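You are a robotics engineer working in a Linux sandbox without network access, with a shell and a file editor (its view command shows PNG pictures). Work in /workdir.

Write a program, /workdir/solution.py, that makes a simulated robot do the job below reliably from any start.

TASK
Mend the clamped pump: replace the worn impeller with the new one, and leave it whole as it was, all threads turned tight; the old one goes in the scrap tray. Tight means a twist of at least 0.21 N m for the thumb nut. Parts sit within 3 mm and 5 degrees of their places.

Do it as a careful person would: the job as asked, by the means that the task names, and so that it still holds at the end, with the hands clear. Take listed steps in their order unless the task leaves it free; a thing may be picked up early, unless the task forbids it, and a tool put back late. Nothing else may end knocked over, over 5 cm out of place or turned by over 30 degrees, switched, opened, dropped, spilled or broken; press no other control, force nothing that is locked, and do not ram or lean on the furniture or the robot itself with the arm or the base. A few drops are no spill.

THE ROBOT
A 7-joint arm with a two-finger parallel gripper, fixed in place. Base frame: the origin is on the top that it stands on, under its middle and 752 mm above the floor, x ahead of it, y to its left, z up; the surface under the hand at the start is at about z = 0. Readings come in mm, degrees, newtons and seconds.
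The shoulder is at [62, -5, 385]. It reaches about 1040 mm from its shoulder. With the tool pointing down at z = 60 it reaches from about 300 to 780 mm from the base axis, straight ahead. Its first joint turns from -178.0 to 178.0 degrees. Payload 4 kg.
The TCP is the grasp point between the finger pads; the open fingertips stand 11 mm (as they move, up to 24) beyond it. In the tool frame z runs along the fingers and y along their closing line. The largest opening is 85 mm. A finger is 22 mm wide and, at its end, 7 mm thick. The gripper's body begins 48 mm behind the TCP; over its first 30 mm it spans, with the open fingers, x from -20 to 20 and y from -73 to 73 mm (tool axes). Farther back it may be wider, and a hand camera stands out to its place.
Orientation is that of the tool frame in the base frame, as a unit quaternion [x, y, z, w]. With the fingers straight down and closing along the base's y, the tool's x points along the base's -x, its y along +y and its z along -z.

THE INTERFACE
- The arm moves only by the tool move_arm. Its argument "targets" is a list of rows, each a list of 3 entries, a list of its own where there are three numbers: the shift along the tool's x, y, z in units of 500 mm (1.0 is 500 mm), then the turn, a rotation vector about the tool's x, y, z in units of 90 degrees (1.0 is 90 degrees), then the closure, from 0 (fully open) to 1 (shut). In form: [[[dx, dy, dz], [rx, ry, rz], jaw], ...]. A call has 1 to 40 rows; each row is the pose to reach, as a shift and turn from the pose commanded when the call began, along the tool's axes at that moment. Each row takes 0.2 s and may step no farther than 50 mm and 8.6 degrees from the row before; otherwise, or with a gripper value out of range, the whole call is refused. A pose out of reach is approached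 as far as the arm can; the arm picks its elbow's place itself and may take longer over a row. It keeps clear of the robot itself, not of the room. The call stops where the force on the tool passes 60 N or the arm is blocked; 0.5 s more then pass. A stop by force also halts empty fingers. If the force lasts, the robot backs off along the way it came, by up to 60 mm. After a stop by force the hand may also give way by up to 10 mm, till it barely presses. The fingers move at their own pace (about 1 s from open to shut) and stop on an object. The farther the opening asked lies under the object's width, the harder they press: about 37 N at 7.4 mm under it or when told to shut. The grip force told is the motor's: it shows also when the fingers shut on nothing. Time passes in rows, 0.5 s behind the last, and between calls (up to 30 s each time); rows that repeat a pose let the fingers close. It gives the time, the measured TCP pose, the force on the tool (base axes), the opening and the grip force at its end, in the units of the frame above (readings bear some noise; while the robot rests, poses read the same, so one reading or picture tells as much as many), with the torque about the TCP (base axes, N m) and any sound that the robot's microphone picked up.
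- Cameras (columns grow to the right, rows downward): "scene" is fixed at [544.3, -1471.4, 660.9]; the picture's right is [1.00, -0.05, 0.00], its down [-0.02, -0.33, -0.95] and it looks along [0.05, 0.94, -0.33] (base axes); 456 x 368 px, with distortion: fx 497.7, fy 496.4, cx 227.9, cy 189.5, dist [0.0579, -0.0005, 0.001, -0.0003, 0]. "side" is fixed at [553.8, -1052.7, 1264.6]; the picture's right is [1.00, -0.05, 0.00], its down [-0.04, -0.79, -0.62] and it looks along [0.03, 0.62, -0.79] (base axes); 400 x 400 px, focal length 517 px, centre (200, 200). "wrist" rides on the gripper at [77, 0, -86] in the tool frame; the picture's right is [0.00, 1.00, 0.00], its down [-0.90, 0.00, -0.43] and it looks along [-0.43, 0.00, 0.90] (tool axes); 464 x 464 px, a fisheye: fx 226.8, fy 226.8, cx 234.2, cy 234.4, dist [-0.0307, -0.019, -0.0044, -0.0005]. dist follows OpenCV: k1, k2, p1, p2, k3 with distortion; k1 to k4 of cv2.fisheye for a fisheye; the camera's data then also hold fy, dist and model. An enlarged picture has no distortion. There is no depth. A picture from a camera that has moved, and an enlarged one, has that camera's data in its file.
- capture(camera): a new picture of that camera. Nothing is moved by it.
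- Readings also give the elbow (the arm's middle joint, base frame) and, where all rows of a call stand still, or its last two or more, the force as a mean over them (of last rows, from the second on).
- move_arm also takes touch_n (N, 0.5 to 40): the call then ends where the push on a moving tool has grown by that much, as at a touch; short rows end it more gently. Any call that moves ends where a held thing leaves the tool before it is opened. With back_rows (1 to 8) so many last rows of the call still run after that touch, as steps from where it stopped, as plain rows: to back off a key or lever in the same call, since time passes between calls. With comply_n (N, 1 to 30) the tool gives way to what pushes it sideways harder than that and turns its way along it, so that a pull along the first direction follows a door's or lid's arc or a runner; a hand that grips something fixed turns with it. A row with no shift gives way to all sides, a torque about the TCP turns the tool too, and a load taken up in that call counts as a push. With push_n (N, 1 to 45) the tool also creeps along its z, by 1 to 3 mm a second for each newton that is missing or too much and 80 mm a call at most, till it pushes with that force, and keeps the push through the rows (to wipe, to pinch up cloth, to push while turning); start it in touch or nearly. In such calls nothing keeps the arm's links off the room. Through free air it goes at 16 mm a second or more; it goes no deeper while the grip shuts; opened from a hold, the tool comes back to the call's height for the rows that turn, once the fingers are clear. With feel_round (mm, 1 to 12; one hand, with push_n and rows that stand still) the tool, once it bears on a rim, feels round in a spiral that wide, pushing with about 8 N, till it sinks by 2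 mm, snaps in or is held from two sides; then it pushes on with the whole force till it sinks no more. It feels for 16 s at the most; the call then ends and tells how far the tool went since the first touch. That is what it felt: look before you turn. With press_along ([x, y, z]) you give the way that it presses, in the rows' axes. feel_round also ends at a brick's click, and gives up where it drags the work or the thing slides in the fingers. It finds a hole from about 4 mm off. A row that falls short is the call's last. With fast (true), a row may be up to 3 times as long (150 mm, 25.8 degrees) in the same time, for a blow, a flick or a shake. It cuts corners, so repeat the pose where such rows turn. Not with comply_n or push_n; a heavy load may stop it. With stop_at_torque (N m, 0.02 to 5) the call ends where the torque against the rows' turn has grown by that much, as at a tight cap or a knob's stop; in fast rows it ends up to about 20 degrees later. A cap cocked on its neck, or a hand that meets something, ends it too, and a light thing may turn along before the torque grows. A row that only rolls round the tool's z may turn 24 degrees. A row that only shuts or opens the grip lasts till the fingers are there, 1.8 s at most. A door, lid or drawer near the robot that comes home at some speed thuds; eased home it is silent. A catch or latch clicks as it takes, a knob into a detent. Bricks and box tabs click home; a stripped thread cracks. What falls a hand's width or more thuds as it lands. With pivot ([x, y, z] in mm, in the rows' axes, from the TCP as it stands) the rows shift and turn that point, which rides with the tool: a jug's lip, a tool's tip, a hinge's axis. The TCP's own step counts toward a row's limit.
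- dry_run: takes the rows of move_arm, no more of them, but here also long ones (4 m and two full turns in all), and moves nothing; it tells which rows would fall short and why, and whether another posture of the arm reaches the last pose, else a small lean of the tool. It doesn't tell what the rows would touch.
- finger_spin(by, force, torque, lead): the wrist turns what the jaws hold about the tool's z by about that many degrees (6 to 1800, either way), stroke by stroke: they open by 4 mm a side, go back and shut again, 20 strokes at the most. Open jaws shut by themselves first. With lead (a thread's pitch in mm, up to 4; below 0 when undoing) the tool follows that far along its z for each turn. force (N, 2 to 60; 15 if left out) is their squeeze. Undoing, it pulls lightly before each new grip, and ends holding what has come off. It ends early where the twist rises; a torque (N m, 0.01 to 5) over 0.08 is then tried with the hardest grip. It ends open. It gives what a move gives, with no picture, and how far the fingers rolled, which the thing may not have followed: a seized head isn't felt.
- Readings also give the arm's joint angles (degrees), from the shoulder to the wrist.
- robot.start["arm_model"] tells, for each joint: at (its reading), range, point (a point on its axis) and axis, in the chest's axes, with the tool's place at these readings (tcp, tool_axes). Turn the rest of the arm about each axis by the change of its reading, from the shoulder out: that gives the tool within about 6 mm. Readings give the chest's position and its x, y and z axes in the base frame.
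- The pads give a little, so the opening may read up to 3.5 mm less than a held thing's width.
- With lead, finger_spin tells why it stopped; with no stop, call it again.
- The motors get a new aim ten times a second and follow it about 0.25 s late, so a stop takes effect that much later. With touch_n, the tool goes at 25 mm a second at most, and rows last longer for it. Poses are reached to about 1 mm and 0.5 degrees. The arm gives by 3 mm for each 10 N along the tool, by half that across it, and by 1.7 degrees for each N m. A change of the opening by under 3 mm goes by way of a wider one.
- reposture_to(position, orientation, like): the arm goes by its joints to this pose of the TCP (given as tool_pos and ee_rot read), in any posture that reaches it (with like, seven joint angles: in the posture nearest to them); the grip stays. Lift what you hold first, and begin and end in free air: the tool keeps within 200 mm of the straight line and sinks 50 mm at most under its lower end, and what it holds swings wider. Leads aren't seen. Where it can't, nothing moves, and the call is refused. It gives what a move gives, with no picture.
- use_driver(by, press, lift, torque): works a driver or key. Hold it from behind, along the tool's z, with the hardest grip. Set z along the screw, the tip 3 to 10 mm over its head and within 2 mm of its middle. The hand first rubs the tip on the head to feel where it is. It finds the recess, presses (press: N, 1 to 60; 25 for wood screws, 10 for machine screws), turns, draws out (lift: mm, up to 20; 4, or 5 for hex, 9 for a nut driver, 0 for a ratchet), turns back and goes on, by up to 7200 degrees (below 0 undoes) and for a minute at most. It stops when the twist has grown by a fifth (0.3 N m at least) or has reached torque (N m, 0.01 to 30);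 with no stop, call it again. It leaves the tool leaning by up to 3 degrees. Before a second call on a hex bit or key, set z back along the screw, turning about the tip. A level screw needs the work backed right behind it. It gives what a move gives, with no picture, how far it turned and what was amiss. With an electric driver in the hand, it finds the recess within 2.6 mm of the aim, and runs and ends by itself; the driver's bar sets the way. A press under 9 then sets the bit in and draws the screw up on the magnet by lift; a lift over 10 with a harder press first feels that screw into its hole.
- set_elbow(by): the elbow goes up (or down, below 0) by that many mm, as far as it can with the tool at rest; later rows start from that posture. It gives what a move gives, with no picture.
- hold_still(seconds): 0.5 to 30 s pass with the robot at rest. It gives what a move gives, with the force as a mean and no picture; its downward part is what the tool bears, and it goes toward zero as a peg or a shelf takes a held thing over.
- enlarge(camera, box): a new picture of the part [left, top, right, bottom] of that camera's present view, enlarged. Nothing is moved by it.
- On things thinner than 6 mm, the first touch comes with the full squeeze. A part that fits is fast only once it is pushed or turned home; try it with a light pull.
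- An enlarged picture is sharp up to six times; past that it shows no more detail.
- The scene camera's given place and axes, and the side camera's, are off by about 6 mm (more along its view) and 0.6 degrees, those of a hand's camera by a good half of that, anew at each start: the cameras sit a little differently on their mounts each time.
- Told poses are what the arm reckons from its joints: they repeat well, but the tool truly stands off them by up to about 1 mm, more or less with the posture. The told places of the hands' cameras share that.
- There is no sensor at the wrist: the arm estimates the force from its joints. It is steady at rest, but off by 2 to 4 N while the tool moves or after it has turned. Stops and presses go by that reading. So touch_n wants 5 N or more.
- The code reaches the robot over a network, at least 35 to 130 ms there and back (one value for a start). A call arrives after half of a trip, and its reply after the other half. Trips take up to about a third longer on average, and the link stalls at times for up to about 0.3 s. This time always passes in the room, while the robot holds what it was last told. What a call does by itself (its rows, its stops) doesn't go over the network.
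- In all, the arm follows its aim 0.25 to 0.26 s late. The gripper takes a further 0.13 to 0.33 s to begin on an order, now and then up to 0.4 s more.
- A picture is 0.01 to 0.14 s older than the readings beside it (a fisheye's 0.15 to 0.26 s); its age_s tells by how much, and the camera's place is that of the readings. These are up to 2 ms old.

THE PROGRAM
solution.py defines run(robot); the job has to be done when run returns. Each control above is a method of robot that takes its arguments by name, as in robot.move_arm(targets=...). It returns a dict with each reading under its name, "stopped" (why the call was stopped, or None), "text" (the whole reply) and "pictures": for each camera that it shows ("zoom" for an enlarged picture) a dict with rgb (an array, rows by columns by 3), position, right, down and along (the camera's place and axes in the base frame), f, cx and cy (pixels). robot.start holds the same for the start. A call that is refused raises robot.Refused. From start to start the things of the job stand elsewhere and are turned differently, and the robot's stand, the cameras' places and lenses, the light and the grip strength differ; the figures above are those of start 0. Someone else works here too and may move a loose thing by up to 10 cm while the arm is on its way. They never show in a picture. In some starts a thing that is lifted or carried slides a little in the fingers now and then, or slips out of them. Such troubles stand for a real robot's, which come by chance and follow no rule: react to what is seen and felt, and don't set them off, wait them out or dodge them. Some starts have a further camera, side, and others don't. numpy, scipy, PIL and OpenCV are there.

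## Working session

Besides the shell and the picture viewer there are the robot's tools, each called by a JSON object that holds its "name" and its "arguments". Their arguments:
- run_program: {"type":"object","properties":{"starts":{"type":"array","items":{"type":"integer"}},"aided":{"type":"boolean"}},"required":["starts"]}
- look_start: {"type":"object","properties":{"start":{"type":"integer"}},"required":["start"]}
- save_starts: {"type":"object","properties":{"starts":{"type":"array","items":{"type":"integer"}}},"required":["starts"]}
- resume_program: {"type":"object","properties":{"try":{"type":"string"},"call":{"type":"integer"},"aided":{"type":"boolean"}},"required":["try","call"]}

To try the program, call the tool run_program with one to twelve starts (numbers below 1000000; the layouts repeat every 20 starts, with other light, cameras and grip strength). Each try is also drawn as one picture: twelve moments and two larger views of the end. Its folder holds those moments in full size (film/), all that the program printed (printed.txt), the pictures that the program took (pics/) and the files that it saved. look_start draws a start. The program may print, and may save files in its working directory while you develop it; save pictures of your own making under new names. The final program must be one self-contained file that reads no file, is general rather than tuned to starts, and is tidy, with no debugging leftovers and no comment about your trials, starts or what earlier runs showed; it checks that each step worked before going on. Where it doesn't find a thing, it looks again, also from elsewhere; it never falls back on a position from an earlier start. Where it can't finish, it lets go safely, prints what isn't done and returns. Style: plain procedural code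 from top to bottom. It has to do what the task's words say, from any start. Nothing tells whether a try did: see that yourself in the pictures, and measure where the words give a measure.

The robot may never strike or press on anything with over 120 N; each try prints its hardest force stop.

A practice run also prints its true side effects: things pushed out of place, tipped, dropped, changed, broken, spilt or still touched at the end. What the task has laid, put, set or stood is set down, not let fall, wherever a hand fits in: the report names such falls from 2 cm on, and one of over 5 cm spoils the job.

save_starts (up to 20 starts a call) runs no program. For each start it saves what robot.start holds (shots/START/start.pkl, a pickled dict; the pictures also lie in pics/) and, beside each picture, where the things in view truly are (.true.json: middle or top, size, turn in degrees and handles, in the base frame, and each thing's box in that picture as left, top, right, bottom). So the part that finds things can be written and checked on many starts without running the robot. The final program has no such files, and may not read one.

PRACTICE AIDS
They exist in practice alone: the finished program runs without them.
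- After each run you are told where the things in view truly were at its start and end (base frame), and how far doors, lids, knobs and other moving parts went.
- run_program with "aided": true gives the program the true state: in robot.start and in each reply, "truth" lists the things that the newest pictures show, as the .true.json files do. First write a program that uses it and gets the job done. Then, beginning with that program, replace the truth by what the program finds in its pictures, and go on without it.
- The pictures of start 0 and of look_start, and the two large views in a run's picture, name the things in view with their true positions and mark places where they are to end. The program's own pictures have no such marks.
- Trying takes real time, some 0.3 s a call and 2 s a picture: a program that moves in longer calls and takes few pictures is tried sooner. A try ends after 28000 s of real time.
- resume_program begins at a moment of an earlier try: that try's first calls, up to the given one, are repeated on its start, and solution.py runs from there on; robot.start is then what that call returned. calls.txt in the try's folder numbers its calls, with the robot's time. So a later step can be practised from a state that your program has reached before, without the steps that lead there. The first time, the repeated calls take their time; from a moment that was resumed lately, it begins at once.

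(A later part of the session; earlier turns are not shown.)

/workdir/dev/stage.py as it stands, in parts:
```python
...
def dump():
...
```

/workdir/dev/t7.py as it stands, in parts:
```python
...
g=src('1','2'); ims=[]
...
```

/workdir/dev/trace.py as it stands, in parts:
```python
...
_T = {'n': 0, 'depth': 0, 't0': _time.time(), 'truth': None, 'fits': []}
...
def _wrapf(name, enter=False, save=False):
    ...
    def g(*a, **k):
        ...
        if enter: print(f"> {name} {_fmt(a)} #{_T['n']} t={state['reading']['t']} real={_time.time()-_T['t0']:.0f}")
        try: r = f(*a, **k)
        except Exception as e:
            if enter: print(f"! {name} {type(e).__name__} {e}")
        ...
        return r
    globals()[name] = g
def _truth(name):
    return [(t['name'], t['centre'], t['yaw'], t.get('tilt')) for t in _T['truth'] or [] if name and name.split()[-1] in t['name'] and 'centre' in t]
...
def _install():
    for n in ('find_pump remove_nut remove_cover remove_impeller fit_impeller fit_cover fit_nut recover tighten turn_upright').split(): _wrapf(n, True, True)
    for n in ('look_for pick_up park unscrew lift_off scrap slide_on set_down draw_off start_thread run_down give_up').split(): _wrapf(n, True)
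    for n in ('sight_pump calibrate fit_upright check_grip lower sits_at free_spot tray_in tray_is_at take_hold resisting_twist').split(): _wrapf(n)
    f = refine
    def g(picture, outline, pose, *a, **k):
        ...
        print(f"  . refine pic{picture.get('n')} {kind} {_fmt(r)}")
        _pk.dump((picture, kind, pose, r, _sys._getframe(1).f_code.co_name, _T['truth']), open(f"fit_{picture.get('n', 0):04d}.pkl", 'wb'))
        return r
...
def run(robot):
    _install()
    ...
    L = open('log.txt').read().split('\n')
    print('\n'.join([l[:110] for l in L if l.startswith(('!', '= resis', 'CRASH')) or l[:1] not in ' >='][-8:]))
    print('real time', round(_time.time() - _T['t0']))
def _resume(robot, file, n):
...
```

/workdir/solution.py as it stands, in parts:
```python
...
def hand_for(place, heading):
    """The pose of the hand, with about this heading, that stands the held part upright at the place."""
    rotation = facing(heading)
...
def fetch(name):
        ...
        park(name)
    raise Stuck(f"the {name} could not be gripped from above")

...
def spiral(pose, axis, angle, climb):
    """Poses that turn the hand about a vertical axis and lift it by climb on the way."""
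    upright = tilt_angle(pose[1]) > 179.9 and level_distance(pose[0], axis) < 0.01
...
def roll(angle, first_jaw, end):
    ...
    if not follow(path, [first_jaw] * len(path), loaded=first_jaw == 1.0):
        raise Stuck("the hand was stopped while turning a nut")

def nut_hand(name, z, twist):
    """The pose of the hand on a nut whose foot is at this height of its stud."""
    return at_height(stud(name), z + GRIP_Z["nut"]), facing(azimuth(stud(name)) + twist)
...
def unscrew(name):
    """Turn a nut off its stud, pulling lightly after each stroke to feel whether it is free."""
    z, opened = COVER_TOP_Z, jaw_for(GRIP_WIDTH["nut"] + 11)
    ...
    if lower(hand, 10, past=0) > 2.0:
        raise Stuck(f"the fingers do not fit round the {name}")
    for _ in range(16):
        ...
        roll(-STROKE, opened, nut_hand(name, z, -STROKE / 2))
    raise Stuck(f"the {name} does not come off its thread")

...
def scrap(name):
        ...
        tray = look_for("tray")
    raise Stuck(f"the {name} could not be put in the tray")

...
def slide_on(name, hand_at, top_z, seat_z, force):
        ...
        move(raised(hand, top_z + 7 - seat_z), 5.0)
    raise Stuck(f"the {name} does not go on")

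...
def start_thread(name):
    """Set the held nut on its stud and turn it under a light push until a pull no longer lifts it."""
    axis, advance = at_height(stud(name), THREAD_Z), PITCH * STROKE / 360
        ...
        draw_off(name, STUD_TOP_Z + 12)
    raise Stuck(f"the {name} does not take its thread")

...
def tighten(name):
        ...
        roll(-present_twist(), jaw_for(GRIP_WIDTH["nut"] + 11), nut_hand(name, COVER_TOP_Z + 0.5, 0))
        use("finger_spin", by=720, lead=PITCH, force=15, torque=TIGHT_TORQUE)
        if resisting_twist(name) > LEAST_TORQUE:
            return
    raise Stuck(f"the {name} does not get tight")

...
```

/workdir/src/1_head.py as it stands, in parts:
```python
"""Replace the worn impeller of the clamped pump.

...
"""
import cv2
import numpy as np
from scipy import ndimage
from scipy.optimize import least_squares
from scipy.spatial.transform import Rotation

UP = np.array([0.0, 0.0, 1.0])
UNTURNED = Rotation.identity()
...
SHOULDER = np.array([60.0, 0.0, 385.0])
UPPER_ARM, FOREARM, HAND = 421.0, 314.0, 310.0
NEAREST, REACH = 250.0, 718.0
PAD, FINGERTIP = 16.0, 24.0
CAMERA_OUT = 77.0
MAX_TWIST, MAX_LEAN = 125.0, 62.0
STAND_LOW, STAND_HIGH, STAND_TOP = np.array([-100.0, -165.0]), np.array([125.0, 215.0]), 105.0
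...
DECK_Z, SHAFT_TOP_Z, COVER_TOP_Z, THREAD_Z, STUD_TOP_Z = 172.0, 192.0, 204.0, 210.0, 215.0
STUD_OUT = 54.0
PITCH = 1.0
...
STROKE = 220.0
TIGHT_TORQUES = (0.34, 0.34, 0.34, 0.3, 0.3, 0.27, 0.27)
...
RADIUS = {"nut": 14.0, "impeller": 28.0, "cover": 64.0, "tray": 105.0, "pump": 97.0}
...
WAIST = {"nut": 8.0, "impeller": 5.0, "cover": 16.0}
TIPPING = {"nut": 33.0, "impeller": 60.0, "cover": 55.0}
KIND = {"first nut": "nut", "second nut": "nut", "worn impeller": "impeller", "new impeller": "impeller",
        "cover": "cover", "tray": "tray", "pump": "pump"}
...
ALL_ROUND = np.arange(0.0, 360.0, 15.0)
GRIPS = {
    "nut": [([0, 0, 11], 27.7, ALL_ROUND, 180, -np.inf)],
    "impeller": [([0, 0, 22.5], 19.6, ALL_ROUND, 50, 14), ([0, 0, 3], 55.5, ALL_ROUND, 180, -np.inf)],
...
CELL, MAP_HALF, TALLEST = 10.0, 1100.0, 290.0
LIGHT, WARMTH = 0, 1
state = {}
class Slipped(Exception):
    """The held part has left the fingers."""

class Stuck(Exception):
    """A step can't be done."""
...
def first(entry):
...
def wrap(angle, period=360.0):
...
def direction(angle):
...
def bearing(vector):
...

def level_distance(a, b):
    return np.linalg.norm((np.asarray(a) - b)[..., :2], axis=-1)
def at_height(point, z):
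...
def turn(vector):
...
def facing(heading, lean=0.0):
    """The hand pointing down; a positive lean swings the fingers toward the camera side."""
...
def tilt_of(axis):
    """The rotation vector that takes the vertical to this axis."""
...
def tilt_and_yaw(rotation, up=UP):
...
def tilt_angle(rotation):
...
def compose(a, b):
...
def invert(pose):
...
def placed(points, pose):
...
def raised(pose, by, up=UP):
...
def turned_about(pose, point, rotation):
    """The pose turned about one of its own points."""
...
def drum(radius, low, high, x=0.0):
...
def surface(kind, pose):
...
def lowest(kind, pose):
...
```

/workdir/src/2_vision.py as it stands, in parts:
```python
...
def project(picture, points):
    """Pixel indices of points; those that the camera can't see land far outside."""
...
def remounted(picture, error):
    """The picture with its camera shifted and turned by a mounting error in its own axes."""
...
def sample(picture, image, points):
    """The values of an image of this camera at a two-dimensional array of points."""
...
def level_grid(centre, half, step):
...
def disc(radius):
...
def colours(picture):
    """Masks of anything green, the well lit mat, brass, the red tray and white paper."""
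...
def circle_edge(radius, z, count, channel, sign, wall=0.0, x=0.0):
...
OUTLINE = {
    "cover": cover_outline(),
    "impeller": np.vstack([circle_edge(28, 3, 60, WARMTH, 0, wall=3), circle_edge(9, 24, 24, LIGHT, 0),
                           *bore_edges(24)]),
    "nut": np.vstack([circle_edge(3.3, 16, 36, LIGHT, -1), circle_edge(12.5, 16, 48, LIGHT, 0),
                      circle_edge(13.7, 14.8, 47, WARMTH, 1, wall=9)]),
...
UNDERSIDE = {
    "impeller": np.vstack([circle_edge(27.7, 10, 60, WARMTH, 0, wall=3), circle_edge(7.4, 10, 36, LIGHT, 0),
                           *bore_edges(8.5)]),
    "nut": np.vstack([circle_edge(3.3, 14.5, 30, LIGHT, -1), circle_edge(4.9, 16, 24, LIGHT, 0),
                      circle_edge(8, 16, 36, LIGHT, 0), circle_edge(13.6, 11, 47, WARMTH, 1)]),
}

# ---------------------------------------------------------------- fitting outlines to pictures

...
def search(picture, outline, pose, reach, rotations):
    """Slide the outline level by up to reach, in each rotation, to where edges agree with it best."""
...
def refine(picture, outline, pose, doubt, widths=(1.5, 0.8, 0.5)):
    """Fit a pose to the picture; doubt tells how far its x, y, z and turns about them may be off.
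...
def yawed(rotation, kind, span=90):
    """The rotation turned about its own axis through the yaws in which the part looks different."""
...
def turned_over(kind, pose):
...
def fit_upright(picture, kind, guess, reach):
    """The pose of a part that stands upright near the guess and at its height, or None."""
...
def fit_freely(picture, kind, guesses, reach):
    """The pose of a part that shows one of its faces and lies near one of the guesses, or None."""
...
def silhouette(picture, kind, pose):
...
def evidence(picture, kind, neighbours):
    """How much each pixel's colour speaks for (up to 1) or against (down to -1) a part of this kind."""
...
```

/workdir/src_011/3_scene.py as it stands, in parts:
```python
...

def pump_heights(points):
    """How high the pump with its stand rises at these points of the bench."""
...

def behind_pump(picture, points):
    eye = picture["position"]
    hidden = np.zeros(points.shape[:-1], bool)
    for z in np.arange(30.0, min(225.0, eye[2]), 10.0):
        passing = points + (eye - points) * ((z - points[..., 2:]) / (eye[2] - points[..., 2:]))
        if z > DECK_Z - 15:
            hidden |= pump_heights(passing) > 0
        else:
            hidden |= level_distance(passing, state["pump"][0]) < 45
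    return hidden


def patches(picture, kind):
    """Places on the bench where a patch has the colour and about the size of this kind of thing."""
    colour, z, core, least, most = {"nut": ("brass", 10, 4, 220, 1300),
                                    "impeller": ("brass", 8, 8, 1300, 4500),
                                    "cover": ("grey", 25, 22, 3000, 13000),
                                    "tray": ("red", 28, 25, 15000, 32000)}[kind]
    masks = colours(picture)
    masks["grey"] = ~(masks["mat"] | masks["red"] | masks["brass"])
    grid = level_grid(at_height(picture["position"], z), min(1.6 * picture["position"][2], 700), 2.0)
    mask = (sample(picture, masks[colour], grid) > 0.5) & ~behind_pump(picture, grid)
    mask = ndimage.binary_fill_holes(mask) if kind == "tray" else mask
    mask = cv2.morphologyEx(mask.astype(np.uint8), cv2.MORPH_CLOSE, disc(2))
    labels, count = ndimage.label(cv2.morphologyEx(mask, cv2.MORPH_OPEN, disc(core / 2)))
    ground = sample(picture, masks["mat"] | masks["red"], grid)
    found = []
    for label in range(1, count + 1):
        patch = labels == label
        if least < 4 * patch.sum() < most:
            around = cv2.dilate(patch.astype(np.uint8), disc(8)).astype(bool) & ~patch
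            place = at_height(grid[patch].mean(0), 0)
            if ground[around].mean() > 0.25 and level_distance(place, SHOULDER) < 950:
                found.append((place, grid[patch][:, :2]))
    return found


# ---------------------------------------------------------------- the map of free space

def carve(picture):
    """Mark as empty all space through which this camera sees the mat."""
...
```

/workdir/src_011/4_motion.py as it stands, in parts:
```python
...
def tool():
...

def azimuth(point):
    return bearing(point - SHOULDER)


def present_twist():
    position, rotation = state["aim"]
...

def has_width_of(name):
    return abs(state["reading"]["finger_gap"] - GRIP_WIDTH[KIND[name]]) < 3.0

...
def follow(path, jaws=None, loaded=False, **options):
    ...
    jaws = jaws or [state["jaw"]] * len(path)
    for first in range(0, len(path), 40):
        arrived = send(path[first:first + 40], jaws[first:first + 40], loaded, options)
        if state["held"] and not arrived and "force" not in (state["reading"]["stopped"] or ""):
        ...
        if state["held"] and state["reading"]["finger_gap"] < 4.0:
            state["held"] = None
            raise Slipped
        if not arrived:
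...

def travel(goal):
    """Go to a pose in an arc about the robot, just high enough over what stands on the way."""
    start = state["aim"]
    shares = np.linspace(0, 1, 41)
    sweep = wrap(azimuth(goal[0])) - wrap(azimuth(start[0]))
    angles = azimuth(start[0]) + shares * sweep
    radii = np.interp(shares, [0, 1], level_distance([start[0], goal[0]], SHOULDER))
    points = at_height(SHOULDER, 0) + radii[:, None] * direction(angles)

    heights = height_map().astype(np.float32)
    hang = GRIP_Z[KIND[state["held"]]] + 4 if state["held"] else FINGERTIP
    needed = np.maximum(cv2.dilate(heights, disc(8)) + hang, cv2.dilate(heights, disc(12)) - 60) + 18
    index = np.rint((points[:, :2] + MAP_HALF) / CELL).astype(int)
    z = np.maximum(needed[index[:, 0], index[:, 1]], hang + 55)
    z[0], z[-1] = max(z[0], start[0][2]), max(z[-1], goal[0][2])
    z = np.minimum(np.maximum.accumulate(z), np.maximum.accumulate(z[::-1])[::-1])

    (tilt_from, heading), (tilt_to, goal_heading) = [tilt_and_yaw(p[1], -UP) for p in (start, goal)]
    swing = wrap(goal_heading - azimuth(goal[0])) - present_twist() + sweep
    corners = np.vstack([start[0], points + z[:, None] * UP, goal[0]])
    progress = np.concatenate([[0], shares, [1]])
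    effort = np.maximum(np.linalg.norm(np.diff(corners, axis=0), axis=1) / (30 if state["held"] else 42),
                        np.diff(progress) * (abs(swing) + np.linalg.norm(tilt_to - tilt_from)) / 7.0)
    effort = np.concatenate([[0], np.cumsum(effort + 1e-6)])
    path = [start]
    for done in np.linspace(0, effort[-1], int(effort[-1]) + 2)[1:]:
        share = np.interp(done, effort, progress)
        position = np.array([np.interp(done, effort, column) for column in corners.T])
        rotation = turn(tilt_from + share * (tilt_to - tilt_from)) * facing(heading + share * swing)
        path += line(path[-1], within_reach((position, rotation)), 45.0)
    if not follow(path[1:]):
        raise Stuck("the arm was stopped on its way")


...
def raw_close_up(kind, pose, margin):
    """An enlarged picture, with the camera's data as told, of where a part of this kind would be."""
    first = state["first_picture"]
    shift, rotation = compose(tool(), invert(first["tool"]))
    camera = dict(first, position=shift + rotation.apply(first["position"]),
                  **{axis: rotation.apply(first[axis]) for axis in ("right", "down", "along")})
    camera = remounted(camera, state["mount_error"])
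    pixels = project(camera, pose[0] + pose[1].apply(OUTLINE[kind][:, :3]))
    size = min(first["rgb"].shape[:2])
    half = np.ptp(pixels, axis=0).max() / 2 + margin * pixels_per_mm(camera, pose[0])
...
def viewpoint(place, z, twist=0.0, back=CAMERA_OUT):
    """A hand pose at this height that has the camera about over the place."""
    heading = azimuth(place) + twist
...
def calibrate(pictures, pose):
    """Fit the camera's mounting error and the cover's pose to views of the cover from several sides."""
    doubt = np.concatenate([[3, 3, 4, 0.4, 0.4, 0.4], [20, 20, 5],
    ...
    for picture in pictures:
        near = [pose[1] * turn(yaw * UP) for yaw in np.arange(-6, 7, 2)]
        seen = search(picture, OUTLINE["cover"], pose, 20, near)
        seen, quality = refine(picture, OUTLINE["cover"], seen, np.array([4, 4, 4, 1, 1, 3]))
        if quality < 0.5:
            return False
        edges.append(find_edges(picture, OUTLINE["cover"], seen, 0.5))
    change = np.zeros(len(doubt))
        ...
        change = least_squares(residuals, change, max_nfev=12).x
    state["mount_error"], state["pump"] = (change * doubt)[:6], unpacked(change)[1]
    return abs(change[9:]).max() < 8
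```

```bash
cd /workdir && python3 - <<'E'
s=open('src/2_vision.py').read()
s=s.replace('''[circle_edge(3.3, 14.5, 30, LIGHT, -1), circle_edge(4.9, 16, 24, LIGHT, 0),
                      circle_edge(8, 16, 36, LIGHT, 0), circle_edge(13.6, 11, 47, WARMTH, 1)]''','''[circle_edge(3.3, 15, 24, LIGHT, 0), circle_edge(4.4, 16, 30, LIGHT, 0),
                      circle_edge(8.1, 16, 36, LIGHT, 0), circle_edge(13.4, 11, 47, WARMTH, 1)]''').replace("circle_edge(7.4, 10, 36","circle_edge(7.2, 10, 36")
open('src/2_vision.py','w').write(s)

s=open('src/3_scene.py').read()
s=s[:s.index('def pump_heights')]+'''def behind_pump(picture, points):
    eye = picture["position"]
    hidden = np.zeros(points.shape[:-1], bool)
    for z in np.arange(30.0, min(225.0, eye[2]), 10.0):
        passing = points + (eye - points) * ((z - points[..., 2:]) / (eye[2] - points[..., 2:]))
        x, y, _ = np.moveaxis(placed(passing, invert(state["places"]["pump"])), -1, 0)
        hidden |= (np.hypot(x, y) < 47) | ((abs(x) < 68) & (abs(y) < 15) & (z > DECK_Z - 15))
    return hidden


def patches(picture, name, level=0.0):
    """Patches with the colour and about the size of this thing, on the bench or at a level on the pump."""
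    colour, z, core, least, most = {"nut": ("brass", 10, 3, 130, 1300),
                                    "impeller": ("brass", 10, 8, 900, 4500),
                                    "cover": ("grey", 25, 14, 2600, 13000),
                                    "tray": ("red", 28, 25, 15000, 32000)}[KIND[name]]
    masks, pump = colours(picture), state["places"]["pump"]
    masks["grey"] = ~(masks["green"] | masks["red"] | masks["brass"])
    if level:
        grid = level_grid(at_height(pump[0], level + z), 80, 2.0)
        mask = sample(picture, masks[colour], grid) > 0.5
    else:
        grid = level_grid(at_height(picture["position"], z), min(1.6 * picture["position"][2], 700), 2.0)
        mask = (sample(picture, masks[colour], grid) > 0.5) & ~behind_pump(picture, grid)
    if name == "tray":
        mask = ndimage.binary_fill_holes(mask)
    for other, pose in state["places"].items():
        alike = {"brass": ("nut", "impeller"), "grey": ("pump",), "red": ()}[colour]
        if other != name and KIND[other] in alike and abs(project(picture, surface(KIND[other], pose))).max() < 999:
            mask &= sample(picture, cv2.dilate(silhouette(picture, KIND[other], pose), disc(2)), grid) < 0.5
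    mask = cv2.morphologyEx(mask.astype(np.uint8), cv2.MORPH_CLOSE, disc(2))
    labels, count = ndimage.label(cv2.morphologyEx(mask, cv2.MORPH_OPEN, disc(core / 2)))
    ground = (sample(picture, masks["mat"] | masks["red"], grid) > 0.5) | (level_distance(grid, pump[0]) < 100)
    found = []
    for label in range(1, count + 1):
        patch = labels == label
        if least < 4 * patch.sum() < most:
            around = cv2.dilate(patch.astype(np.uint8), disc(8)).astype(bool) & ~patch
            place = at_height(grid[patch].mean(0), level)
            if ground[around].mean() > 0.25 and level_distance(place, SHOULDER) < 950:
                found.append((place, grid[patch][:, :2]))
    return found


def ground_shares(picture, points):
    """How much of these points shows the mat, and how much the tray."""
    masks = colours(picture)
    return [sample(picture, masks[colour], points).mean() for colour in ("mat", "red")]


# ---------------------------------------------------------------- the map of free space
# Obstacles are columns (x, y, top); the hand and the forearm are balls (x, y, z, radius).

def carve(picture):
    """Mark as empty all space through which this camera sees the mat."""
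    mat = colours(picture)["mat"].astype(np.uint8)
    mat = cv2.morphologyEx(mat, cv2.MORPH_OPEN, disc(4))
    if picture.get("model") != "fisheye":
        mat = cv2.erode(mat, disc(5))
    for layer, z in zip(state["filled"], state["layers"]):
        layer &= sample(picture, mat, state["cells"] + z * UP) < 0.9


def note_place(name, pose):
    """Remember where a known thing is, and take it out of the map of the unknown ones."""
    state["places"][name] = pose
    state["filled"][:, level_distance(state["cells"], pose[0]) < RADIUS[KIND[name]] + 15] = False


def obstacles(ignore=None, spread=0.0):
    """All that may stand on the bench but one known thing; the unknown things are widened by spread."""
    filled, cells = state["filled"], state["cells"]
    tops = filled[0] * (filled * (state["layers"][:, None, None] + 10)).max(0)
    tops[((cells[..., :2] > STAND_LOW) & (cells[..., :2] < STAND_HIGH)).all(-1)] = STAND_TOP
    tops = cv2.dilate(tops.astype(np.float32), disc(spread / CELL))
    known = [surface(KIND[name], pose) for name, pose in state["places"].items() if name != ignore]
    return np.vstack([cells[tops > 0] + tops[tops > 0, None] * UP, *known, *state["felt"]])


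def wrist_and_elbow(pose):
    """Where these joints are when the hand is at the pose and the elbow on top."""
    wrist = pose[0] - HAND * pose[1].apply(UP)
    span = np.linalg.norm(wrist - SHOULDER)
    along = (wrist - SHOULDER) / span
    over = (UP - along[2] * along) / np.linalg.norm(UP - along[2] * along)
    out = min((span ** 2 + UPPER_ARM ** 2 - FOREARM ** 2) / (2 * span), UPPER_ARM)
    return wrist, SHOULDER + out * along + np.sqrt(UPPER_ARM ** 2 - out ** 2) * over


def wrist_distance(pose):
    return np.linalg.norm(pose[0] - HAND * pose[1].apply(UP) - SHOULDER)


def within_reach(pose):
    """The pose, leaning outward as much as the arm needs to get there."""
    for _ in range(60):
        if wrist_distance(pose) <= REACH:
            break
        pose = pose[0], turn(direction(azimuth(pose[0]) - 90.0)) * pose[1]
    return pose


def arm_balls(pose, opening):
    side = opening / 2
    paired = np.array([[7, side + 4, 19, 5], [-7, side + 4, 19, 5], [0, side + 5, 5, 12],
                       [0, side + 12, -14, 16], [0, side + 22, -45, 24], [50, 28, -145, 24]])
    balls = np.vstack([paired, paired * [1, -1, 1, 1], [75, 0, -90, 22], [-38, 0, -88, 22], [0, 0, -85, 42],
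                       [0, 0, -130, 42], [0, 0, -180, 42], [0, 0, -240, 48], [0, 0, -HAND, 65]])
    wrist, elbow = wrist_and_elbow(pose)
    forearm = [[*(wrist + share * (elbow - wrist)), 65] for share in (0.25, 0.5)]
    return np.vstack([np.column_stack([placed(balls[:, :3], pose), balls[:, 3]]), forearm])


def lift_needed(pose, columns):
    """How far the pose must rise, or may sink, for the arm and its load to pass well over the columns."""
    balls = arm_balls(pose, max(state["reading"]["finger_gap"], 85 * (1 - state["jaw"])))
    if state["held"]:
        balls = np.vstack([balls, np.insert(surface(KIND[state["held"]], compose(pose, state["grip"]))[::3], 3, 0, 1)])
    columns = columns[level_distance(columns, pose[0]) < level_distance(balls[:, :3], pose[0]).max() + 95]
    spans = (balls[:, 3:] + 28) ** 2 - level_distance(balls[:, None, :3], columns) ** 2
    lifts = columns[:, 2] + np.sqrt(abs(spans)) - balls[:, 2:3]
    return lifts[spans > 0].max(initial=55 - (balls[:, 2] - balls[:, 3]).min())


def best_hand(options, floor, ignore=None):
    """Of options (cost, hand pose, width between the pads), the one with most room for least cost."""
    columns = obstacles(ignore)
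    columns = columns[(columns[:, 2] > floor + 10) & (level_distance(columns, options[0][1][0]) < 450)]
    best, best_cost = None, 600.0
    for cost, pose, width in sorted(options, key=first):
        if cost >= best_cost:
            break
        lean = 180 - tilt_angle(pose[1])
        if lean > MAX_LEAN or not NEAREST < wrist_distance(pose) <= REACH:
            continue
        wrist, elbow = wrist_and_elbow(pose)
        twist = abs(wrap(tilt_and_yaw(pose[1], -UP)[1] - azimuth(pose[0])))
        balls = arm_balls(pose, width + 16)
        too_low = ((balls[:, 2] - balls[:, 3] < floor + 8) & (balls[:, 3] > 20)).any()
        if twist > MAX_TWIST or too_low or (wrist - elbow) @ pose[1].apply(UP) < -0.15 * FOREARM:
            continue
        offsets = balls[:, None, :3] - columns
        offsets[..., 2] = np.maximum(offsets[..., 2], 0)
        room = np.linalg.norm(offsets, axis=2).min(1, initial=200.0) - balls[:, 3]
        wanted = np.minimum(balls[:, 3] + 3, 30)
        cost += 0.08 * twist + 0.3 * lean + (4 * np.maximum(0, wanted - room) ** 2 / wanted).sum()
        if cost < best_cost and room[balls[:, 3] > 20].min() > 0:
            best, best_cost = (pose, width), cost
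    if best is None:
        raise Stuck("the hand has no room or reach there")
    return best


def free_spot(name):
    """Bare mat near the hand, well within reach, with room for the part and the hand."""
    columns, out = obstacles(name), level_distance(state["cells"], SHOULDER)
    cells = state["cells"][(out > 320) & (out < 690)]
    room = KDTree(columns[:, :2]).query(cells[:, :2])[0] - RADIUS[KIND[name]]
    hand_room = KDTree(columns[columns[:, 2] > 70, :2]).query(cells[:, :2])[0]
    cost = (2 * level_distance(cells, tool()[0]) + 4 * np.maximum(0, 70 - room) + 4 * np.maximum(0, 150 - hand_room)
            + 3 * np.maximum(0, abs(level_distance(cells, SHOULDER) - 500) - 100))
    cost[(room < 30) | (hand_room < 110)] = np.inf
    if not np.isfinite(cost.min()):
        raise Stuck(f"there is no free place for the {name}")
    return cells[cost.argmin()]


'''
open('src/3_scene.py','w').write(s)

s=open('src/1_head.py').read()
s=s.replace('from scipy.spatial.transform','from scipy.spatial import KDTree\nfrom scipy.spatial.transform')
s=s.replace('''def level_distance''','''def azimuth(point):
    return bearing(point - SHOULDER)


def level_distance''',1)
open('src/1_head.py','w').write(s)

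def cut(s,name,new=''):
    a=s.index(f'def {name}('); b=s.index('\n\n\n',a)+3
    return s[:a]+new+s[b:]
s=open('src/4_motion.py').read()
for n in 'azimuth wrist_distance within_reach raised yawed fit_upright'.split(): s=cut(s,n)
s=cut(s,'has_width_of','''def has_width(width):
    return abs(state["reading"]["finger_gap"] - width) < 3.5


''')
s=s.replace('''    for first in range(0, len(path), 40):
        arrived = send(path[first:first + 40], jaws[first:first + 40], loaded, options)''','''    for done in range(0, len(path), 40):
        arrived = send(path[done:done + 40], jaws[done:done + 40], loaded, options)''')
s=s.replace('''            state["held"] = None
            raise Slipped''','''            name, state["held"] = state["held"], None
            state["places"][name] = at_height(tool()[0], 0), UNTURNED
            raise Slipped(f"the {name} slipped out of the fingers")''')
s=cut(s,'lower','''def lower(pose, force, past=3.0, near=1.0, up=UP):
    """Go down to a little past the pose, unless something bears first; the height left over it."""
    for _ in range(4):
        before = (tool()[0] - pose[0]) @ up
        start = raised(pose, (state["aim"][0] - pose[0]) @ up, up)
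        through = follow(line(start, raised(pose, -past, up), 3.0), loaded=True, touch_n=force)
        left = (tool()[0] - pose[0]) @ up
        if through or left < near or before - left < 0.7:
            break
    return left


''')
s=cut(s,'travel','''def travel(goal):
    """Go to a pose in an arc about the robot, just high enough over what stands on the way."""
    start = state["aim"]
    shares = np.linspace(0, 1, 41)
    sweep = azimuth(goal[0]) - azimuth(start[0])
    radii = np.interp(shares, [0, 1], level_distance([start[0], goal[0]], SHOULDER))
    points = at_height(SHOULDER, 0) + radii[:, None] * direction(azimuth(start[0]) + shares * sweep)
    (tilt_from, heading), (tilt_to, goal_heading) = [tilt_and_yaw(pose[1], -UP) for pose in (start, goal)]
    swing = wrap(goal_heading - azimuth(goal[0])) - present_twist() + sweep

    def rotation_at(share):
        return turn(tilt_from + share * (tilt_to - tilt_from)) * facing(heading + share * swing)

    columns = obstacles(spread=30.0)
    z = ndimage.maximum_filter1d([lift_needed((point, rotation_at(share)), columns)
                                  for point, share in zip(points, shares)], 3)
    z[0], z[-1] = max(z[0], start[0][2]), max(z[-1], goal[0][2])
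    z = np.minimum(np.maximum.accumulate(z), np.maximum.accumulate(z[::-1])[::-1])

    corners = np.vstack([start[0], points + z[:, None] * UP, goal[0]])
    progress = np.concatenate([[0], shares, [1]])
    effort = np.maximum(np.linalg.norm(np.diff(corners, axis=0), axis=1) / (25 if state["held"] else 35),
                        np.diff(progress) * (abs(swing) + np.linalg.norm(tilt_to - tilt_from)) / 7.0)
    effort = np.concatenate([[0], np.cumsum(effort + 1e-6)])
    path = [start]
    for done in np.linspace(0, effort[-1], int(effort[-1]) + 2)[1:]:
        position = np.array([np.interp(done, effort, column) for column in corners.T])
        path += line(path[-1], within_reach((position, rotation_at(np.interp(done, effort, progress)))), 45.0)
    if not follow(path[1:]):
        raise Stuck("the arm was stopped on its way")


''')
s=s.replace('''    first = state["first_picture"]
    shift, rotation = compose(tool(), invert(first["tool"]))
    camera = dict(first, position=shift + rotation.apply(first["position"]),
                  **{axis: rotation.apply(first[axis]) for axis in ("right", "down", "along")})
    camera = remounted(camera, state["mount_error"])
    pixels = project(camera, pose[0] + pose[1].apply(OUTLINE[kind][:, :3]))
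    size = min(first["rgb"].shape[:2])''','''    camera = state["camera"]
    moved = compose(tool(), invert(camera["tool"]))
    camera = dict(camera, position=placed(camera["position"], moved),
                  **{axis: moved[1].apply(camera[axis]) for axis in ("right", "down", "along")})
    camera = remounted(camera, state["mount_error"])
    pixels = project(camera, placed(OUTLINE[kind][:, :3], pose))
    size = min(camera["rgb"].shape[:2])''')
s=s.replace('''    """A hand pose at this height that has the camera about over the place."""''','''    """A hand pose at this height, back from the place by as much as the camera stands out unless told."""''')
s=s.replace('''    """Fit the camera's mounting error and the cover's pose to views of the cover from several sides."""''','''    """Fit the camera's mounting error to views of the cover from several sides; the cover's pose, or None."""''')
s=s.replace('''        near = [pose[1] * turn(yaw * UP) for yaw in np.arange(-6, 7, 2)]
        seen = search(picture, OUTLINE["cover"], pose, 20, near)''','''        seen = search(picture, OUTLINE["cover"], pose, 20, yawed(pose[1], "cover", 6))''')
s=s.replace('''        if quality < 0.5:
            return False
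        edges''','''        if quality < 0.5:
            return None
        edges''').replace('''    state["mount_error"], state["pump"] = (change * doubt)[:6], unpacked(change)[1]
    return abs(change[9:]).max() < 8
''','''    if abs(change[9:]).max() > 8:
        return None
    state["mount_error"] = (change * doubt)[:6]
    return unpacked(change)[1]
''')
open('src/4_motion.py','w').write(s.rstrip('\n')+'\n\n\n')
E
cat > src/5_handle.py <<'E'
# ---------------------------------------------------------------- finding the pump

def stud(name):
    """The foot of this nut's stud."""
    return placed([STUD_OUT if name == "first nut" else -STUD_OUT, 0, 0], state["places"]["pump"])


def note_whole_pump(pose):
    state["places"].update({"pump": pose, "cover": pose, "worn impeller": pose})
    for name in ("first nut", "second nut"):
        state["places"][name] = at_height(stud(name), COVER_TOP_Z), UNTURNED


def sight_pump():
    """The cover's rough pose if the hand camera sees it from here."""
    for guess in pump_candidates(wide_view()):
        picture = close_up("cover", guess, 20)
        pose = search(picture, OUTLINE["cover"], guess, 15, yawed(guess[1], "cover", 12))
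        pose, quality = refine(picture, OUTLINE["cover"], pose, np.array([4, 4, 2, 0.3, 0.3, 3]))
        if quality > 0.5:
            return at_height(pose[0], DECK_Z), turn(tilt_and_yaw(pose[1])[1] * UP)
    return None


def with_post_behind(pose):
    """The pump's pose, turned by half if need be so that the long side of its foot plate is at -y."""
    x, y, _ = placed(state["cells"][state["filled"][0]], invert(pose)).T
    sides = np.sign(y[(abs(x) < 65) & (abs(y) > 62) & (abs(y) < 85)])
    return pose if sides.sum() <= 0 else (pose[0], pose[1] * turn(180 * UP))


def find_pump():
    """Find the pump, then measure it and the hand camera's mounting from several sides."""
    pose = sight_pump()
    take_posture()
    home = azimuth(tool()[0])
    for swing in (0, 30, -30, 60, -60, 100, -100, 140, -140):
        if pose is None and abs(home + swing) < 165:
            travel(viewpoint(SHOULDER + 560 * direction(home + swing), 400.0))
            rest()
            pose = sight_pump()
        if pose is not None:
            note_whole_pump(pose)
            pictures = []
            for z, twist, back in ((370, 0, CAMERA_OUT), (315, 95, 0), (265, 0, CAMERA_OUT), (258, -95, 0)):
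                travel(viewpoint(pose[0], z, twist + swing / 10, back))
                rest()
                wide_view()
                pictures.append(raw_close_up("cover", pose, 12))
            pose = calibrate(pictures, pose)
        if pose is not None:
            note_whole_pump(with_post_behind(pose))
            note_place("pump", state["places"]["pump"])
            return
    raise Stuck("the pump was not found")


# ---------------------------------------------------------------- finding the loose things

def on_pump(pose):
    return pose[0][2] > DECK_Z - 30


def tray_in(picture):
    """The pose of the tray's floor if all of the tray shows in this wide view."""
    for _, points in patches(picture, "tray"):
        middle, (length, width), angle = cv2.minAreaRect(points.astype(np.float32))
        if width > length:
            length, width, angle = width, length, angle + 90
        if 150 < length < 185 and 120 < width < 155:
            return at_height(middle, 4.0), turn(angle * UP)
    return None


def guesses_in(picture, name, last):
    """Rough poses at which this wide view may show the part, the nearest to its last place first."""
    kind, pump = KIND[name], state["places"]["pump"]
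    guesses = [(place, last[1]) for place, _ in patches(picture, name)]
    if name in state["places"] and level_distance(last[0], pump[0]) < 200:
        if kind == "cover":
            guesses.append(raised(pump, 20))
        else:
            level = COVER_TOP_Z if kind == "nut" else DECK_Z + 8
            guesses += [(place, last[1]) for place, _ in patches(picture, name, level)]
    return sorted(guesses, key=lambda guess: level_distance(guess[0], last[0]))[:3]


def examine(name, guess):
    """Look at a place from three sides; the pose of the part if it lies there in whatever way, or None."""
    kind, pictures = KIND[name], []
    waist = WAIST[kind] * UP
    state["jaw"] = 0.0
    for twist in (100, -100, 0):
        view = viewpoint(guess[0], guess[0][2] + 110 + RADIUS[kind], twist, 10)
        travel(raised(view, max(0.0, lift_needed(view, obstacles(spread=10.0)))))
        rest()
        pictures.append(close_up(kind, guess, 30))
    if kind == "cover" and on_pump(guess):
        tilts = [0 * UP] + [size * direction(angle) for size in (12, 24) for angle in range(0, 360, 720 // size)]
        return fit_freely(pictures[-1], kind, [turned_about(raised(guess, by), waist, turn(tilt))
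                                               for tilt in tilts for by in (-16, 0, 16)], 45)
    neighbours = [(KIND[other], pose) for other, pose in state["places"].items()
                  if other != name and level_distance(pose[0], guess[0]) < 130
                  and KIND[other] in (("pump",) if kind == "cover" else ("nut", "impeller"))]
    pose = fit_silhouettes(pictures, kind, guess[0], neighbours)
    if pose is None or 60 < tilt_angle(pose[1]) < 120:
        return pose
    face_up = pose if tilt_angle(pose[1]) < 90 else turned_over(kind, pose)
    for picture in pictures[::-1]:
        seen = fit_freely(picture, kind, [face_up, turned_about(face_up, waist, turn(-tilt_and_yaw(face_up[1])[0]))], 8)
        if seen is not None:
            return raised(seen, max(0.0, -lowest(kind, seen)))
    return pose if tilt_angle(pose[1]) > 35 else None


def is_another(name, pose):
    """Whether what was seen at the pose is the other part of the same kind."""
    return any(other != name and KIND[other] == KIND[name] and np.linalg.norm(pose[0] - known[0]) < 10
               for other, known in state["places"].items())


def part_in(picture, name, last, examined):
    """The pose of a part that shows in this wide view: the likeliest patch that proves to be it."""
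    kind, guesses = KIND[name], guesses_in(picture, name, last)
    for guess in guesses:
        pose = None if on_pump(guess) else fit_upright(close_up(kind, guess, 25), kind, guess, 25)
        if pose is not None and not is_another(name, pose):
            return pose
    for guess in guesses:
        if all(np.linalg.norm(guess[0] - place) > 25 for place in examined):
            examined.append(guess[0])
            pose = examine(name, guess)
            if pose is not None and not is_another(name, pose):
                return pose
    return None


def look_for(name):
    """Find a loose thing: from here, then from over where it was, then from all round the pump."""
    pump = state["places"]["pump"]
    last, examined = state["places"].get(name, pump), []
    views = [viewpoint(last[0], 320.0, twist) for twist in (0, 100, -100)]
    views += [viewpoint(pump[0] + out * direction(azimuth(pump[0]) + angle), 340.0, twist) for out, angle, twist
              in ((230, 70, 70), (230, -70, -70), (230, -130, -60), (230, 130, 60), (450, 110, 0), (450, -110, 0))]
    for view in [None] * int(tool()[0][2] > 150) + views:
        if view is not None:
            travel(raised(view, max(0.0, lift_needed(view, obstacles(spread=10.0)))))
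        rest()
        picture = wide_view()
        pose = tray_in(picture) if name == "tray" else part_in(picture, name, last, examined)
        if pose is not None:
            note_place(name, pose)
            return pose
    raise Stuck(f"the {name} was not found")


# ---------------------------------------------------------------- picking up

def tips_over(hand, width, z):
    """The pose of the hand, raised if need be so that the open fingertips stay over this height."""
    corners = placed([[x, y * (width / 2 + 14), FINGERTIP] for x in (-11, 11) for y in (-1, 1)], hand)
    return raised(hand, max(0.0, z - corners[:, 2].min()))


def grasp_for(name, pose):
    """The hand's pose and the width between the pads to grip the part, as squarely as there is room for."""
    kind, options = KIND[name], []
    floor = lowest(kind, pose)
    for rank, (point, width, headings, most, tip_z) in enumerate(GRIPS[kind]):
        for heading in headings:
            for lean in range(-most, most + 1, 10):
                way = np.sin(np.radians(lean)) * direction(heading) - np.cos(np.radians(lean)) * UP
                if way[:2] @ point[:2] < 1 and pose[1].apply(way)[2] < -0.45:
                    hand = compose(pose, tips_over((point - PAD * way, facing(heading, lean)), width, tip_z))
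                    cost = abs(lean) + 20 * (lean != 0) + 40 * (rank > 0)
                    options.append((cost, tips_over(hand, width, floor + 2), width))
    return best_hand(options, floor, name)


def take_hold(name, pose, width):
    """Shut the fingers on the part that is at this pose; open them again if it isn't between them."""
    set_jaw(1.0)
    if not has_width(width):
        rest(loaded=True)
    if not has_width(width):
        set_jaw(jaw_for(max(width, state["reading"]["finger_gap"]) + 16))
        return False
    state["held"], state["grip"] = name, compose(invert(tool()), pose)
    del state["places"][name]
    return True


def held_pose():
    return compose(tool(), state["grip"])


def let_go(room=14.0):
    state["places"][state["held"]], state["held"] = held_pose(), None
    set_jaw(jaw_for(state["reading"]["finger_gap"] + room))


def draw_off(clear_z):
    """Lift the held part gently until its foot is at this height; let go of it if it doesn't come."""
    name = state["held"]
    for _ in range(4):
        goal = within_reach(raised(state["aim"], max(3.0, clear_z - lowest(KIND[name], held_pose()))))
        if follow(line(state["aim"], goal, 5.0), touch_n=20):
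            return
        if state["reading"]["ft_force"][2] < -25:
            break
    let_go()
    raise Stuck(f"the {name} does not come off")


def look_again(name, pose):
    """The part's pose as seen from just over it, or None if it is no longer there."""
    kind = KIND[name]
    if on_pump(pose):
        return pose
    rest()
    picture = close_up(kind, pose, 18)
    if tilt_angle(pose[1]) > 25:
        there = evidence(picture, kind, [])[silhouette(picture, kind, pose) > 0]
        return pose if there.size and (there > -1).mean() > 0.7 else None
    return (fit_upright(picture, kind, (pose[0], turn(tilt_and_yaw(pose[1])[1] * UP)), 18)
            or fit_freely(picture, kind, [pose], 8))


def pick_up(name):
    """Grip a loose part and lift it clear."""
    pose = state["places"][name]
    for _ in range(8):
        grasp, width = grasp_for(name, pose)
        state["jaw"] = jaw_for(width + 16)
        travel(raised(grasp, 55, -grasp[1].apply(UP)))
        lift_elbow()
        seen = look_again(name, pose)
        if seen is None:
            pose = look_for(name)
            continue
        pose, planned = seen, grasp
        note_place(name, pose)
        grasp, width = grasp_for(name, pose)
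        if np.linalg.norm(grasp[0] - planned[0]) > 8 or (grasp[1] * planned[1].inv()).magnitude() > 0.6:
            continue
        back = -grasp[1].apply(UP)
        settle(raised(grasp, 24, back))
        if lower(grasp, 10, past=0, up=back) < 2.0 and take_hold(name, pose, width):
            draw_off(STUD_TOP_Z + 10 if on_pump(pose) else lowest(KIND[name], pose) + 15)
            return
        move(within_reach(raised(grasp, 55, back)), 10.0)
        if on_pump(pose):
            pose = look_for(name)
    raise Stuck(f"the {name} could not be gripped")


def askew():
    """The angle between the held part's axis and the fingers."""
    return 180 - tilt_angle(state["grip"][1])


def check_grip():
    """Measure how the held part now sits in the fingers; tell whether it could be made out."""
    kind = KIND[state["held"]]
    rest()
    pads, closing = placed(PAD * UP, invert(state["grip"])), tool()[1].apply([0, 1, 0])
    guesses = [turned_about(held_pose(), pads, turn(pivot * closing)) for pivot in (0, 8, -8, 16, -16, 25, -25)]
    pose = fit_freely(close_up(kind, held_pose(), 10), kind, guesses, 8)
    if pose is None or np.linalg.norm(placed(pads, pose) - placed(pads, held_pose())) > 14:
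        return False
    state["grip"] = compose(invert(tool()), pose)
    return True


# ---------------------------------------------------------------- setting down

def placing_hand(place):
    """The pose of the hand that sets the held part down at the place, as upright as there is room for."""
    kind, width, options = KIND[state["held"]], state["reading"]["finger_gap"], []
    righting = -tilt_of((facing(0) * state["grip"][1]).apply(UP) + [1e-6, 0, 0])
    angle = np.linalg.norm(righting)
    for lean in [angle, *np.arange(0.0, min(angle, MAX_LEAN), 10.0)]:
        for heading in azimuth(place) + np.arange(-120, 121, 15):
            rotation = turn(heading * UP) * turn(righting * lean / angle) * facing(0)
            rotation = within_reach((place + 10 * direction(azimuth(place)), rotation))[1]
            part = compose((0 * UP, rotation), state["grip"])
            hand = place - at_height(placed(WAIST[kind] * UP, part), lowest(kind, part)), rotation
            tilt = tilt_angle(part[1])
            cost = tilt if tilt < TIPPING[kind] else 2 * TIPPING[kind] + abs(tilt - 90)
            options.append((cost, tips_over(hand, width, place[2] + 0.5), width))
    return best_hand(options, place[2])[0]


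def hover_over(place):
    """Carry the held part to just over the place; the pose of the hand that sets it down there."""
    hand = placing_hand(place)
    travel(raised(hand, 55))
    lift_elbow()
    if askew() < 55 and check_grip():
        hand = placing_hand(place)
        travel(raised(hand, 55))
    return hand


def put_down(hand, place):
    """Lower the held part and let go, if it comes to bear at the place's height; tell whether it did."""
    name = state["held"]
    if lower(hand, 7, past=8, near=2) > 4.5 + askew() / 15:
        rise(40)
        return False
    pose = raised(held_pose(), place[2] - lowest(KIND[name], held_pose()))
    let_go()
    rise(55, 15.0)
    if tilt_angle(pose[1]) < 8:
        note_place(name, (at_height(pose[0], place[2]), turn(tilt_and_yaw(pose[1])[1] * UP)))
    else:
        look_for(name)
    return True


def park():
    """Set the held part down on a free spot of the mat."""
    for _ in range(4):
        spot = free_spot(state["held"])
        if put_down(hover_over(spot), spot):
            return
        state["felt"].append(spot + drum(45, 0, 45))
    raise Stuck(f"the {state['held']} could not be set down")


E
cat > src/6_job.py <<'E'
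# ---------------------------------------------------------------- taking the pump apart

def spiral(pose, axis, angle, climb):
    """Poses that turn the hand about a vertical axis and lift it by climb on the way."""
    count = int(abs(angle) / 8.0) + 1
    turns = [(share, turn(share * angle * UP)) for share in np.arange(1, count + 1) / count]
    return [(axis + spin.apply(pose[0] - axis) + share * climb * UP, spin * pose[1]) for share, spin in turns]


def roll(angle, shut, end):
    """Shut or open the fingers round a nut, roll the hand by the angle, and go on to the end pose."""
    start = state["aim"]
    count = int(abs(angle) / 23.0) + 1
    path = [(start[0], start[1] * turn(-share * angle * UP)) for share in np.arange(count + 1) / count]
    path += line(path[-1], end, 10.0)
    if not follow(path, [1.0 if shut else jaw_for(NUT_WIDTH + 11)] * len(path), loaded=shut):
        raise Stuck("the hand was stopped while turning a nut")


def nut_hand(name, z, twist):
    """The pose of the hand on a nut whose foot is at this height of its stud."""
    return at_height(stud(name), z + NUT_GRIP_Z + PAD), facing(azimuth(stud(name)) + twist)


def unscrew(name):
    """Turn a nut off its stud, pulling lightly after each stroke to feel whether it is free."""
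    z = np.clip(state["places"][name][0][2], COVER_TOP_Z, THREAD_Z)
    state["jaw"] = jaw_for(NUT_WIDTH + 11)
    hand = nut_hand(name, z, -STROKE / 2)
    travel(raised(hand, 35))
    settle(raised(hand, 18))
    if lower(hand, 10, past=0) > 2.0:
        raise Stuck(f"the fingers do not fit round the {name}")
    for _ in range(16):
        z = min(z + PITCH * STROKE / 360, THREAD_Z + 1)
        hand = nut_hand(name, z, STROKE / 2)
        roll(STROKE, True, raised(hand, 4))
        if not has_width(NUT_WIDTH):
            raise Slipped(f"the {name} slipped out of the fingers")
        if tool()[0][2] - hand[0][2] > 2.4:
            state["held"], state["grip"] = name, compose(invert(hand), (at_height(stud(name), z), UNTURNED))
            del state["places"][name]
            draw_off(STUD_TOP_Z + 12)
            return
        follow([hand], loaded=True)
        roll(-STROKE, False, nut_hand(name, z, -STROKE / 2))
    raise Stuck(f"the {name} does not come off its thread")


def take(name):
    """Take a part from wherever it is."""
    place, rotation = state["places"][name]
    on_stud = level_distance(place, stud(name)) < 3 and DECK_Z < place[2] < STUD_TOP_Z - 2
    if KIND[name] == "nut" and on_stud and tilt_angle(rotation) < 10:
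        unscrew(name)
    else:
        pick_up(name)


def fetch(name):
    """End up holding a part squarely from above, setting it down and taking it anew if need be."""
    for _ in range(6):
        take(name)
        if askew() < 12 and has_width(GRIPS[KIND[name]][0][1]):
            return
        park()
    raise Stuck(f"the {name} could not be gripped from above")


def take_off(name):
    take(name)
    park()


def measure(name):
    """Look straight down into the impeller's bore to learn how the hexagonal shaft is turned."""
    pump = state["places"]["pump"]
    state["jaw"] = jaw_for(50)
    for twist in (0, 50, -50, 100, -100):
        travel(viewpoint(pump[0], 262, twist, 65))
        rest()
        pose = fit_upright(close_up("impeller", pump, 11), "impeller", pump, 5)
        if pose is not None:
            state["shaft"] = state["places"][name] = pump[0], pose[1]
            return
    raise Stuck(f"the {name} was not seen on its shaft")


def spot_in_tray():
    """A place on the tray's floor, off its middle if that is near the robot or the pump, or far away."""
    pump = state["places"]["pump"]
    spots = placed([[x, y, 0] for x in (0, -15, 15, -30, 30) for y in (0, -16, 16)], state["places"]["tray"])
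    out = level_distance(spots, SHOULDER)
    merit = np.minimum(out, 310) - np.maximum(out, 680) + np.minimum(level_distance(spots, pump[0]), 170)
    return spots[merit.argmax()]


def tray_is_in_place():
    rim = placed(level_grid(31 * UP, 1.0, 0.05) * [70, 55, 1], state["places"]["tray"])
    mat, red = ground_shares(wide_view(), rim)
    return mat < 0.01 < red


def lies_in_tray(name):
    """Whether the part that was just set down is seen there with the tray all round it."""
    pose = look_again(name, state["places"][name]) or look_for(name)
    mat, red = ground_shares(wide_view(), pose[0] + drum(RADIUS[KIND[name]] + 8, 0, 10)[None])
    return mat < 0.03 and red > 0.2 and lowest(KIND[name], pose) < 12


def scrap(name):
    for _ in range(6):
        if not state["held"]:
            fetch(name)
        spot = spot_in_tray()
        hand = hover_over(spot)
        if tray_is_in_place() and put_down(hand, spot) and lies_in_tray(name):
            return
        look_for("tray")
    raise Stuck(f"the {name} could not be put in the tray")


# ---------------------------------------------------------------- putting it together

def upright_hand(place, heading):
    """The pose of the hand, with about this heading, that stands the held part upright at the place."""
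    rotation = facing(heading)
    rotation = turn(-tilt_of((rotation * state["grip"][1]).apply(UP))) * rotation
    return place - rotation.apply(state["grip"][0]), rotation


def seating_hand(seat):
    """The pose of the hand that has the held part on its seat, turned to match shaft or studs."""
    kind, ahead = KIND[state["held"]], azimuth(seat[0])
    if kind == "nut":
        return upright_hand(seat[0], ahead + STROKE / 2)
    yaw = tilt_and_yaw(upright_hand(seat[0], ahead)[1] * state["grip"][1])[1]
    return upright_hand(seat[0], ahead + wrap(tilt_and_yaw(seat[1])[1] - yaw, 180 if kind == "cover" else 60))


def slide_on(seat, top_z, force):
    """Lower the held part to its seat over a shaft or studs that end at top_z, trying small offsets."""
    name, length = state["held"], top_z - seat[0][2]
    if level_distance(held_pose()[0], seat[0]) > 3:
        travel(raised(seating_hand(seat), STUD_TOP_Z + 25 - seat[0][2]))
        lift_elbow()
    lower(raised(seating_hand(seat), length + 10), 10, past=0)
    for nudge in [0 * UP] * 2 + [size * direction(angle) for size in (1.1, 2.2) for angle in (0, 180, 90, 270)]:
        if not check_grip() or askew() > 15:
            raise Slipped(f"the {name} has shifted in the fingers")
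        hand = seating_hand(seat)
        hand = placed(nudge, hand), hand[1]
        settle(raised(hand, length + 4))
        if abs(lower(hand, force, past=5, near=1.5)) < 2.0:
            return
        draw_off(top_z + 8)
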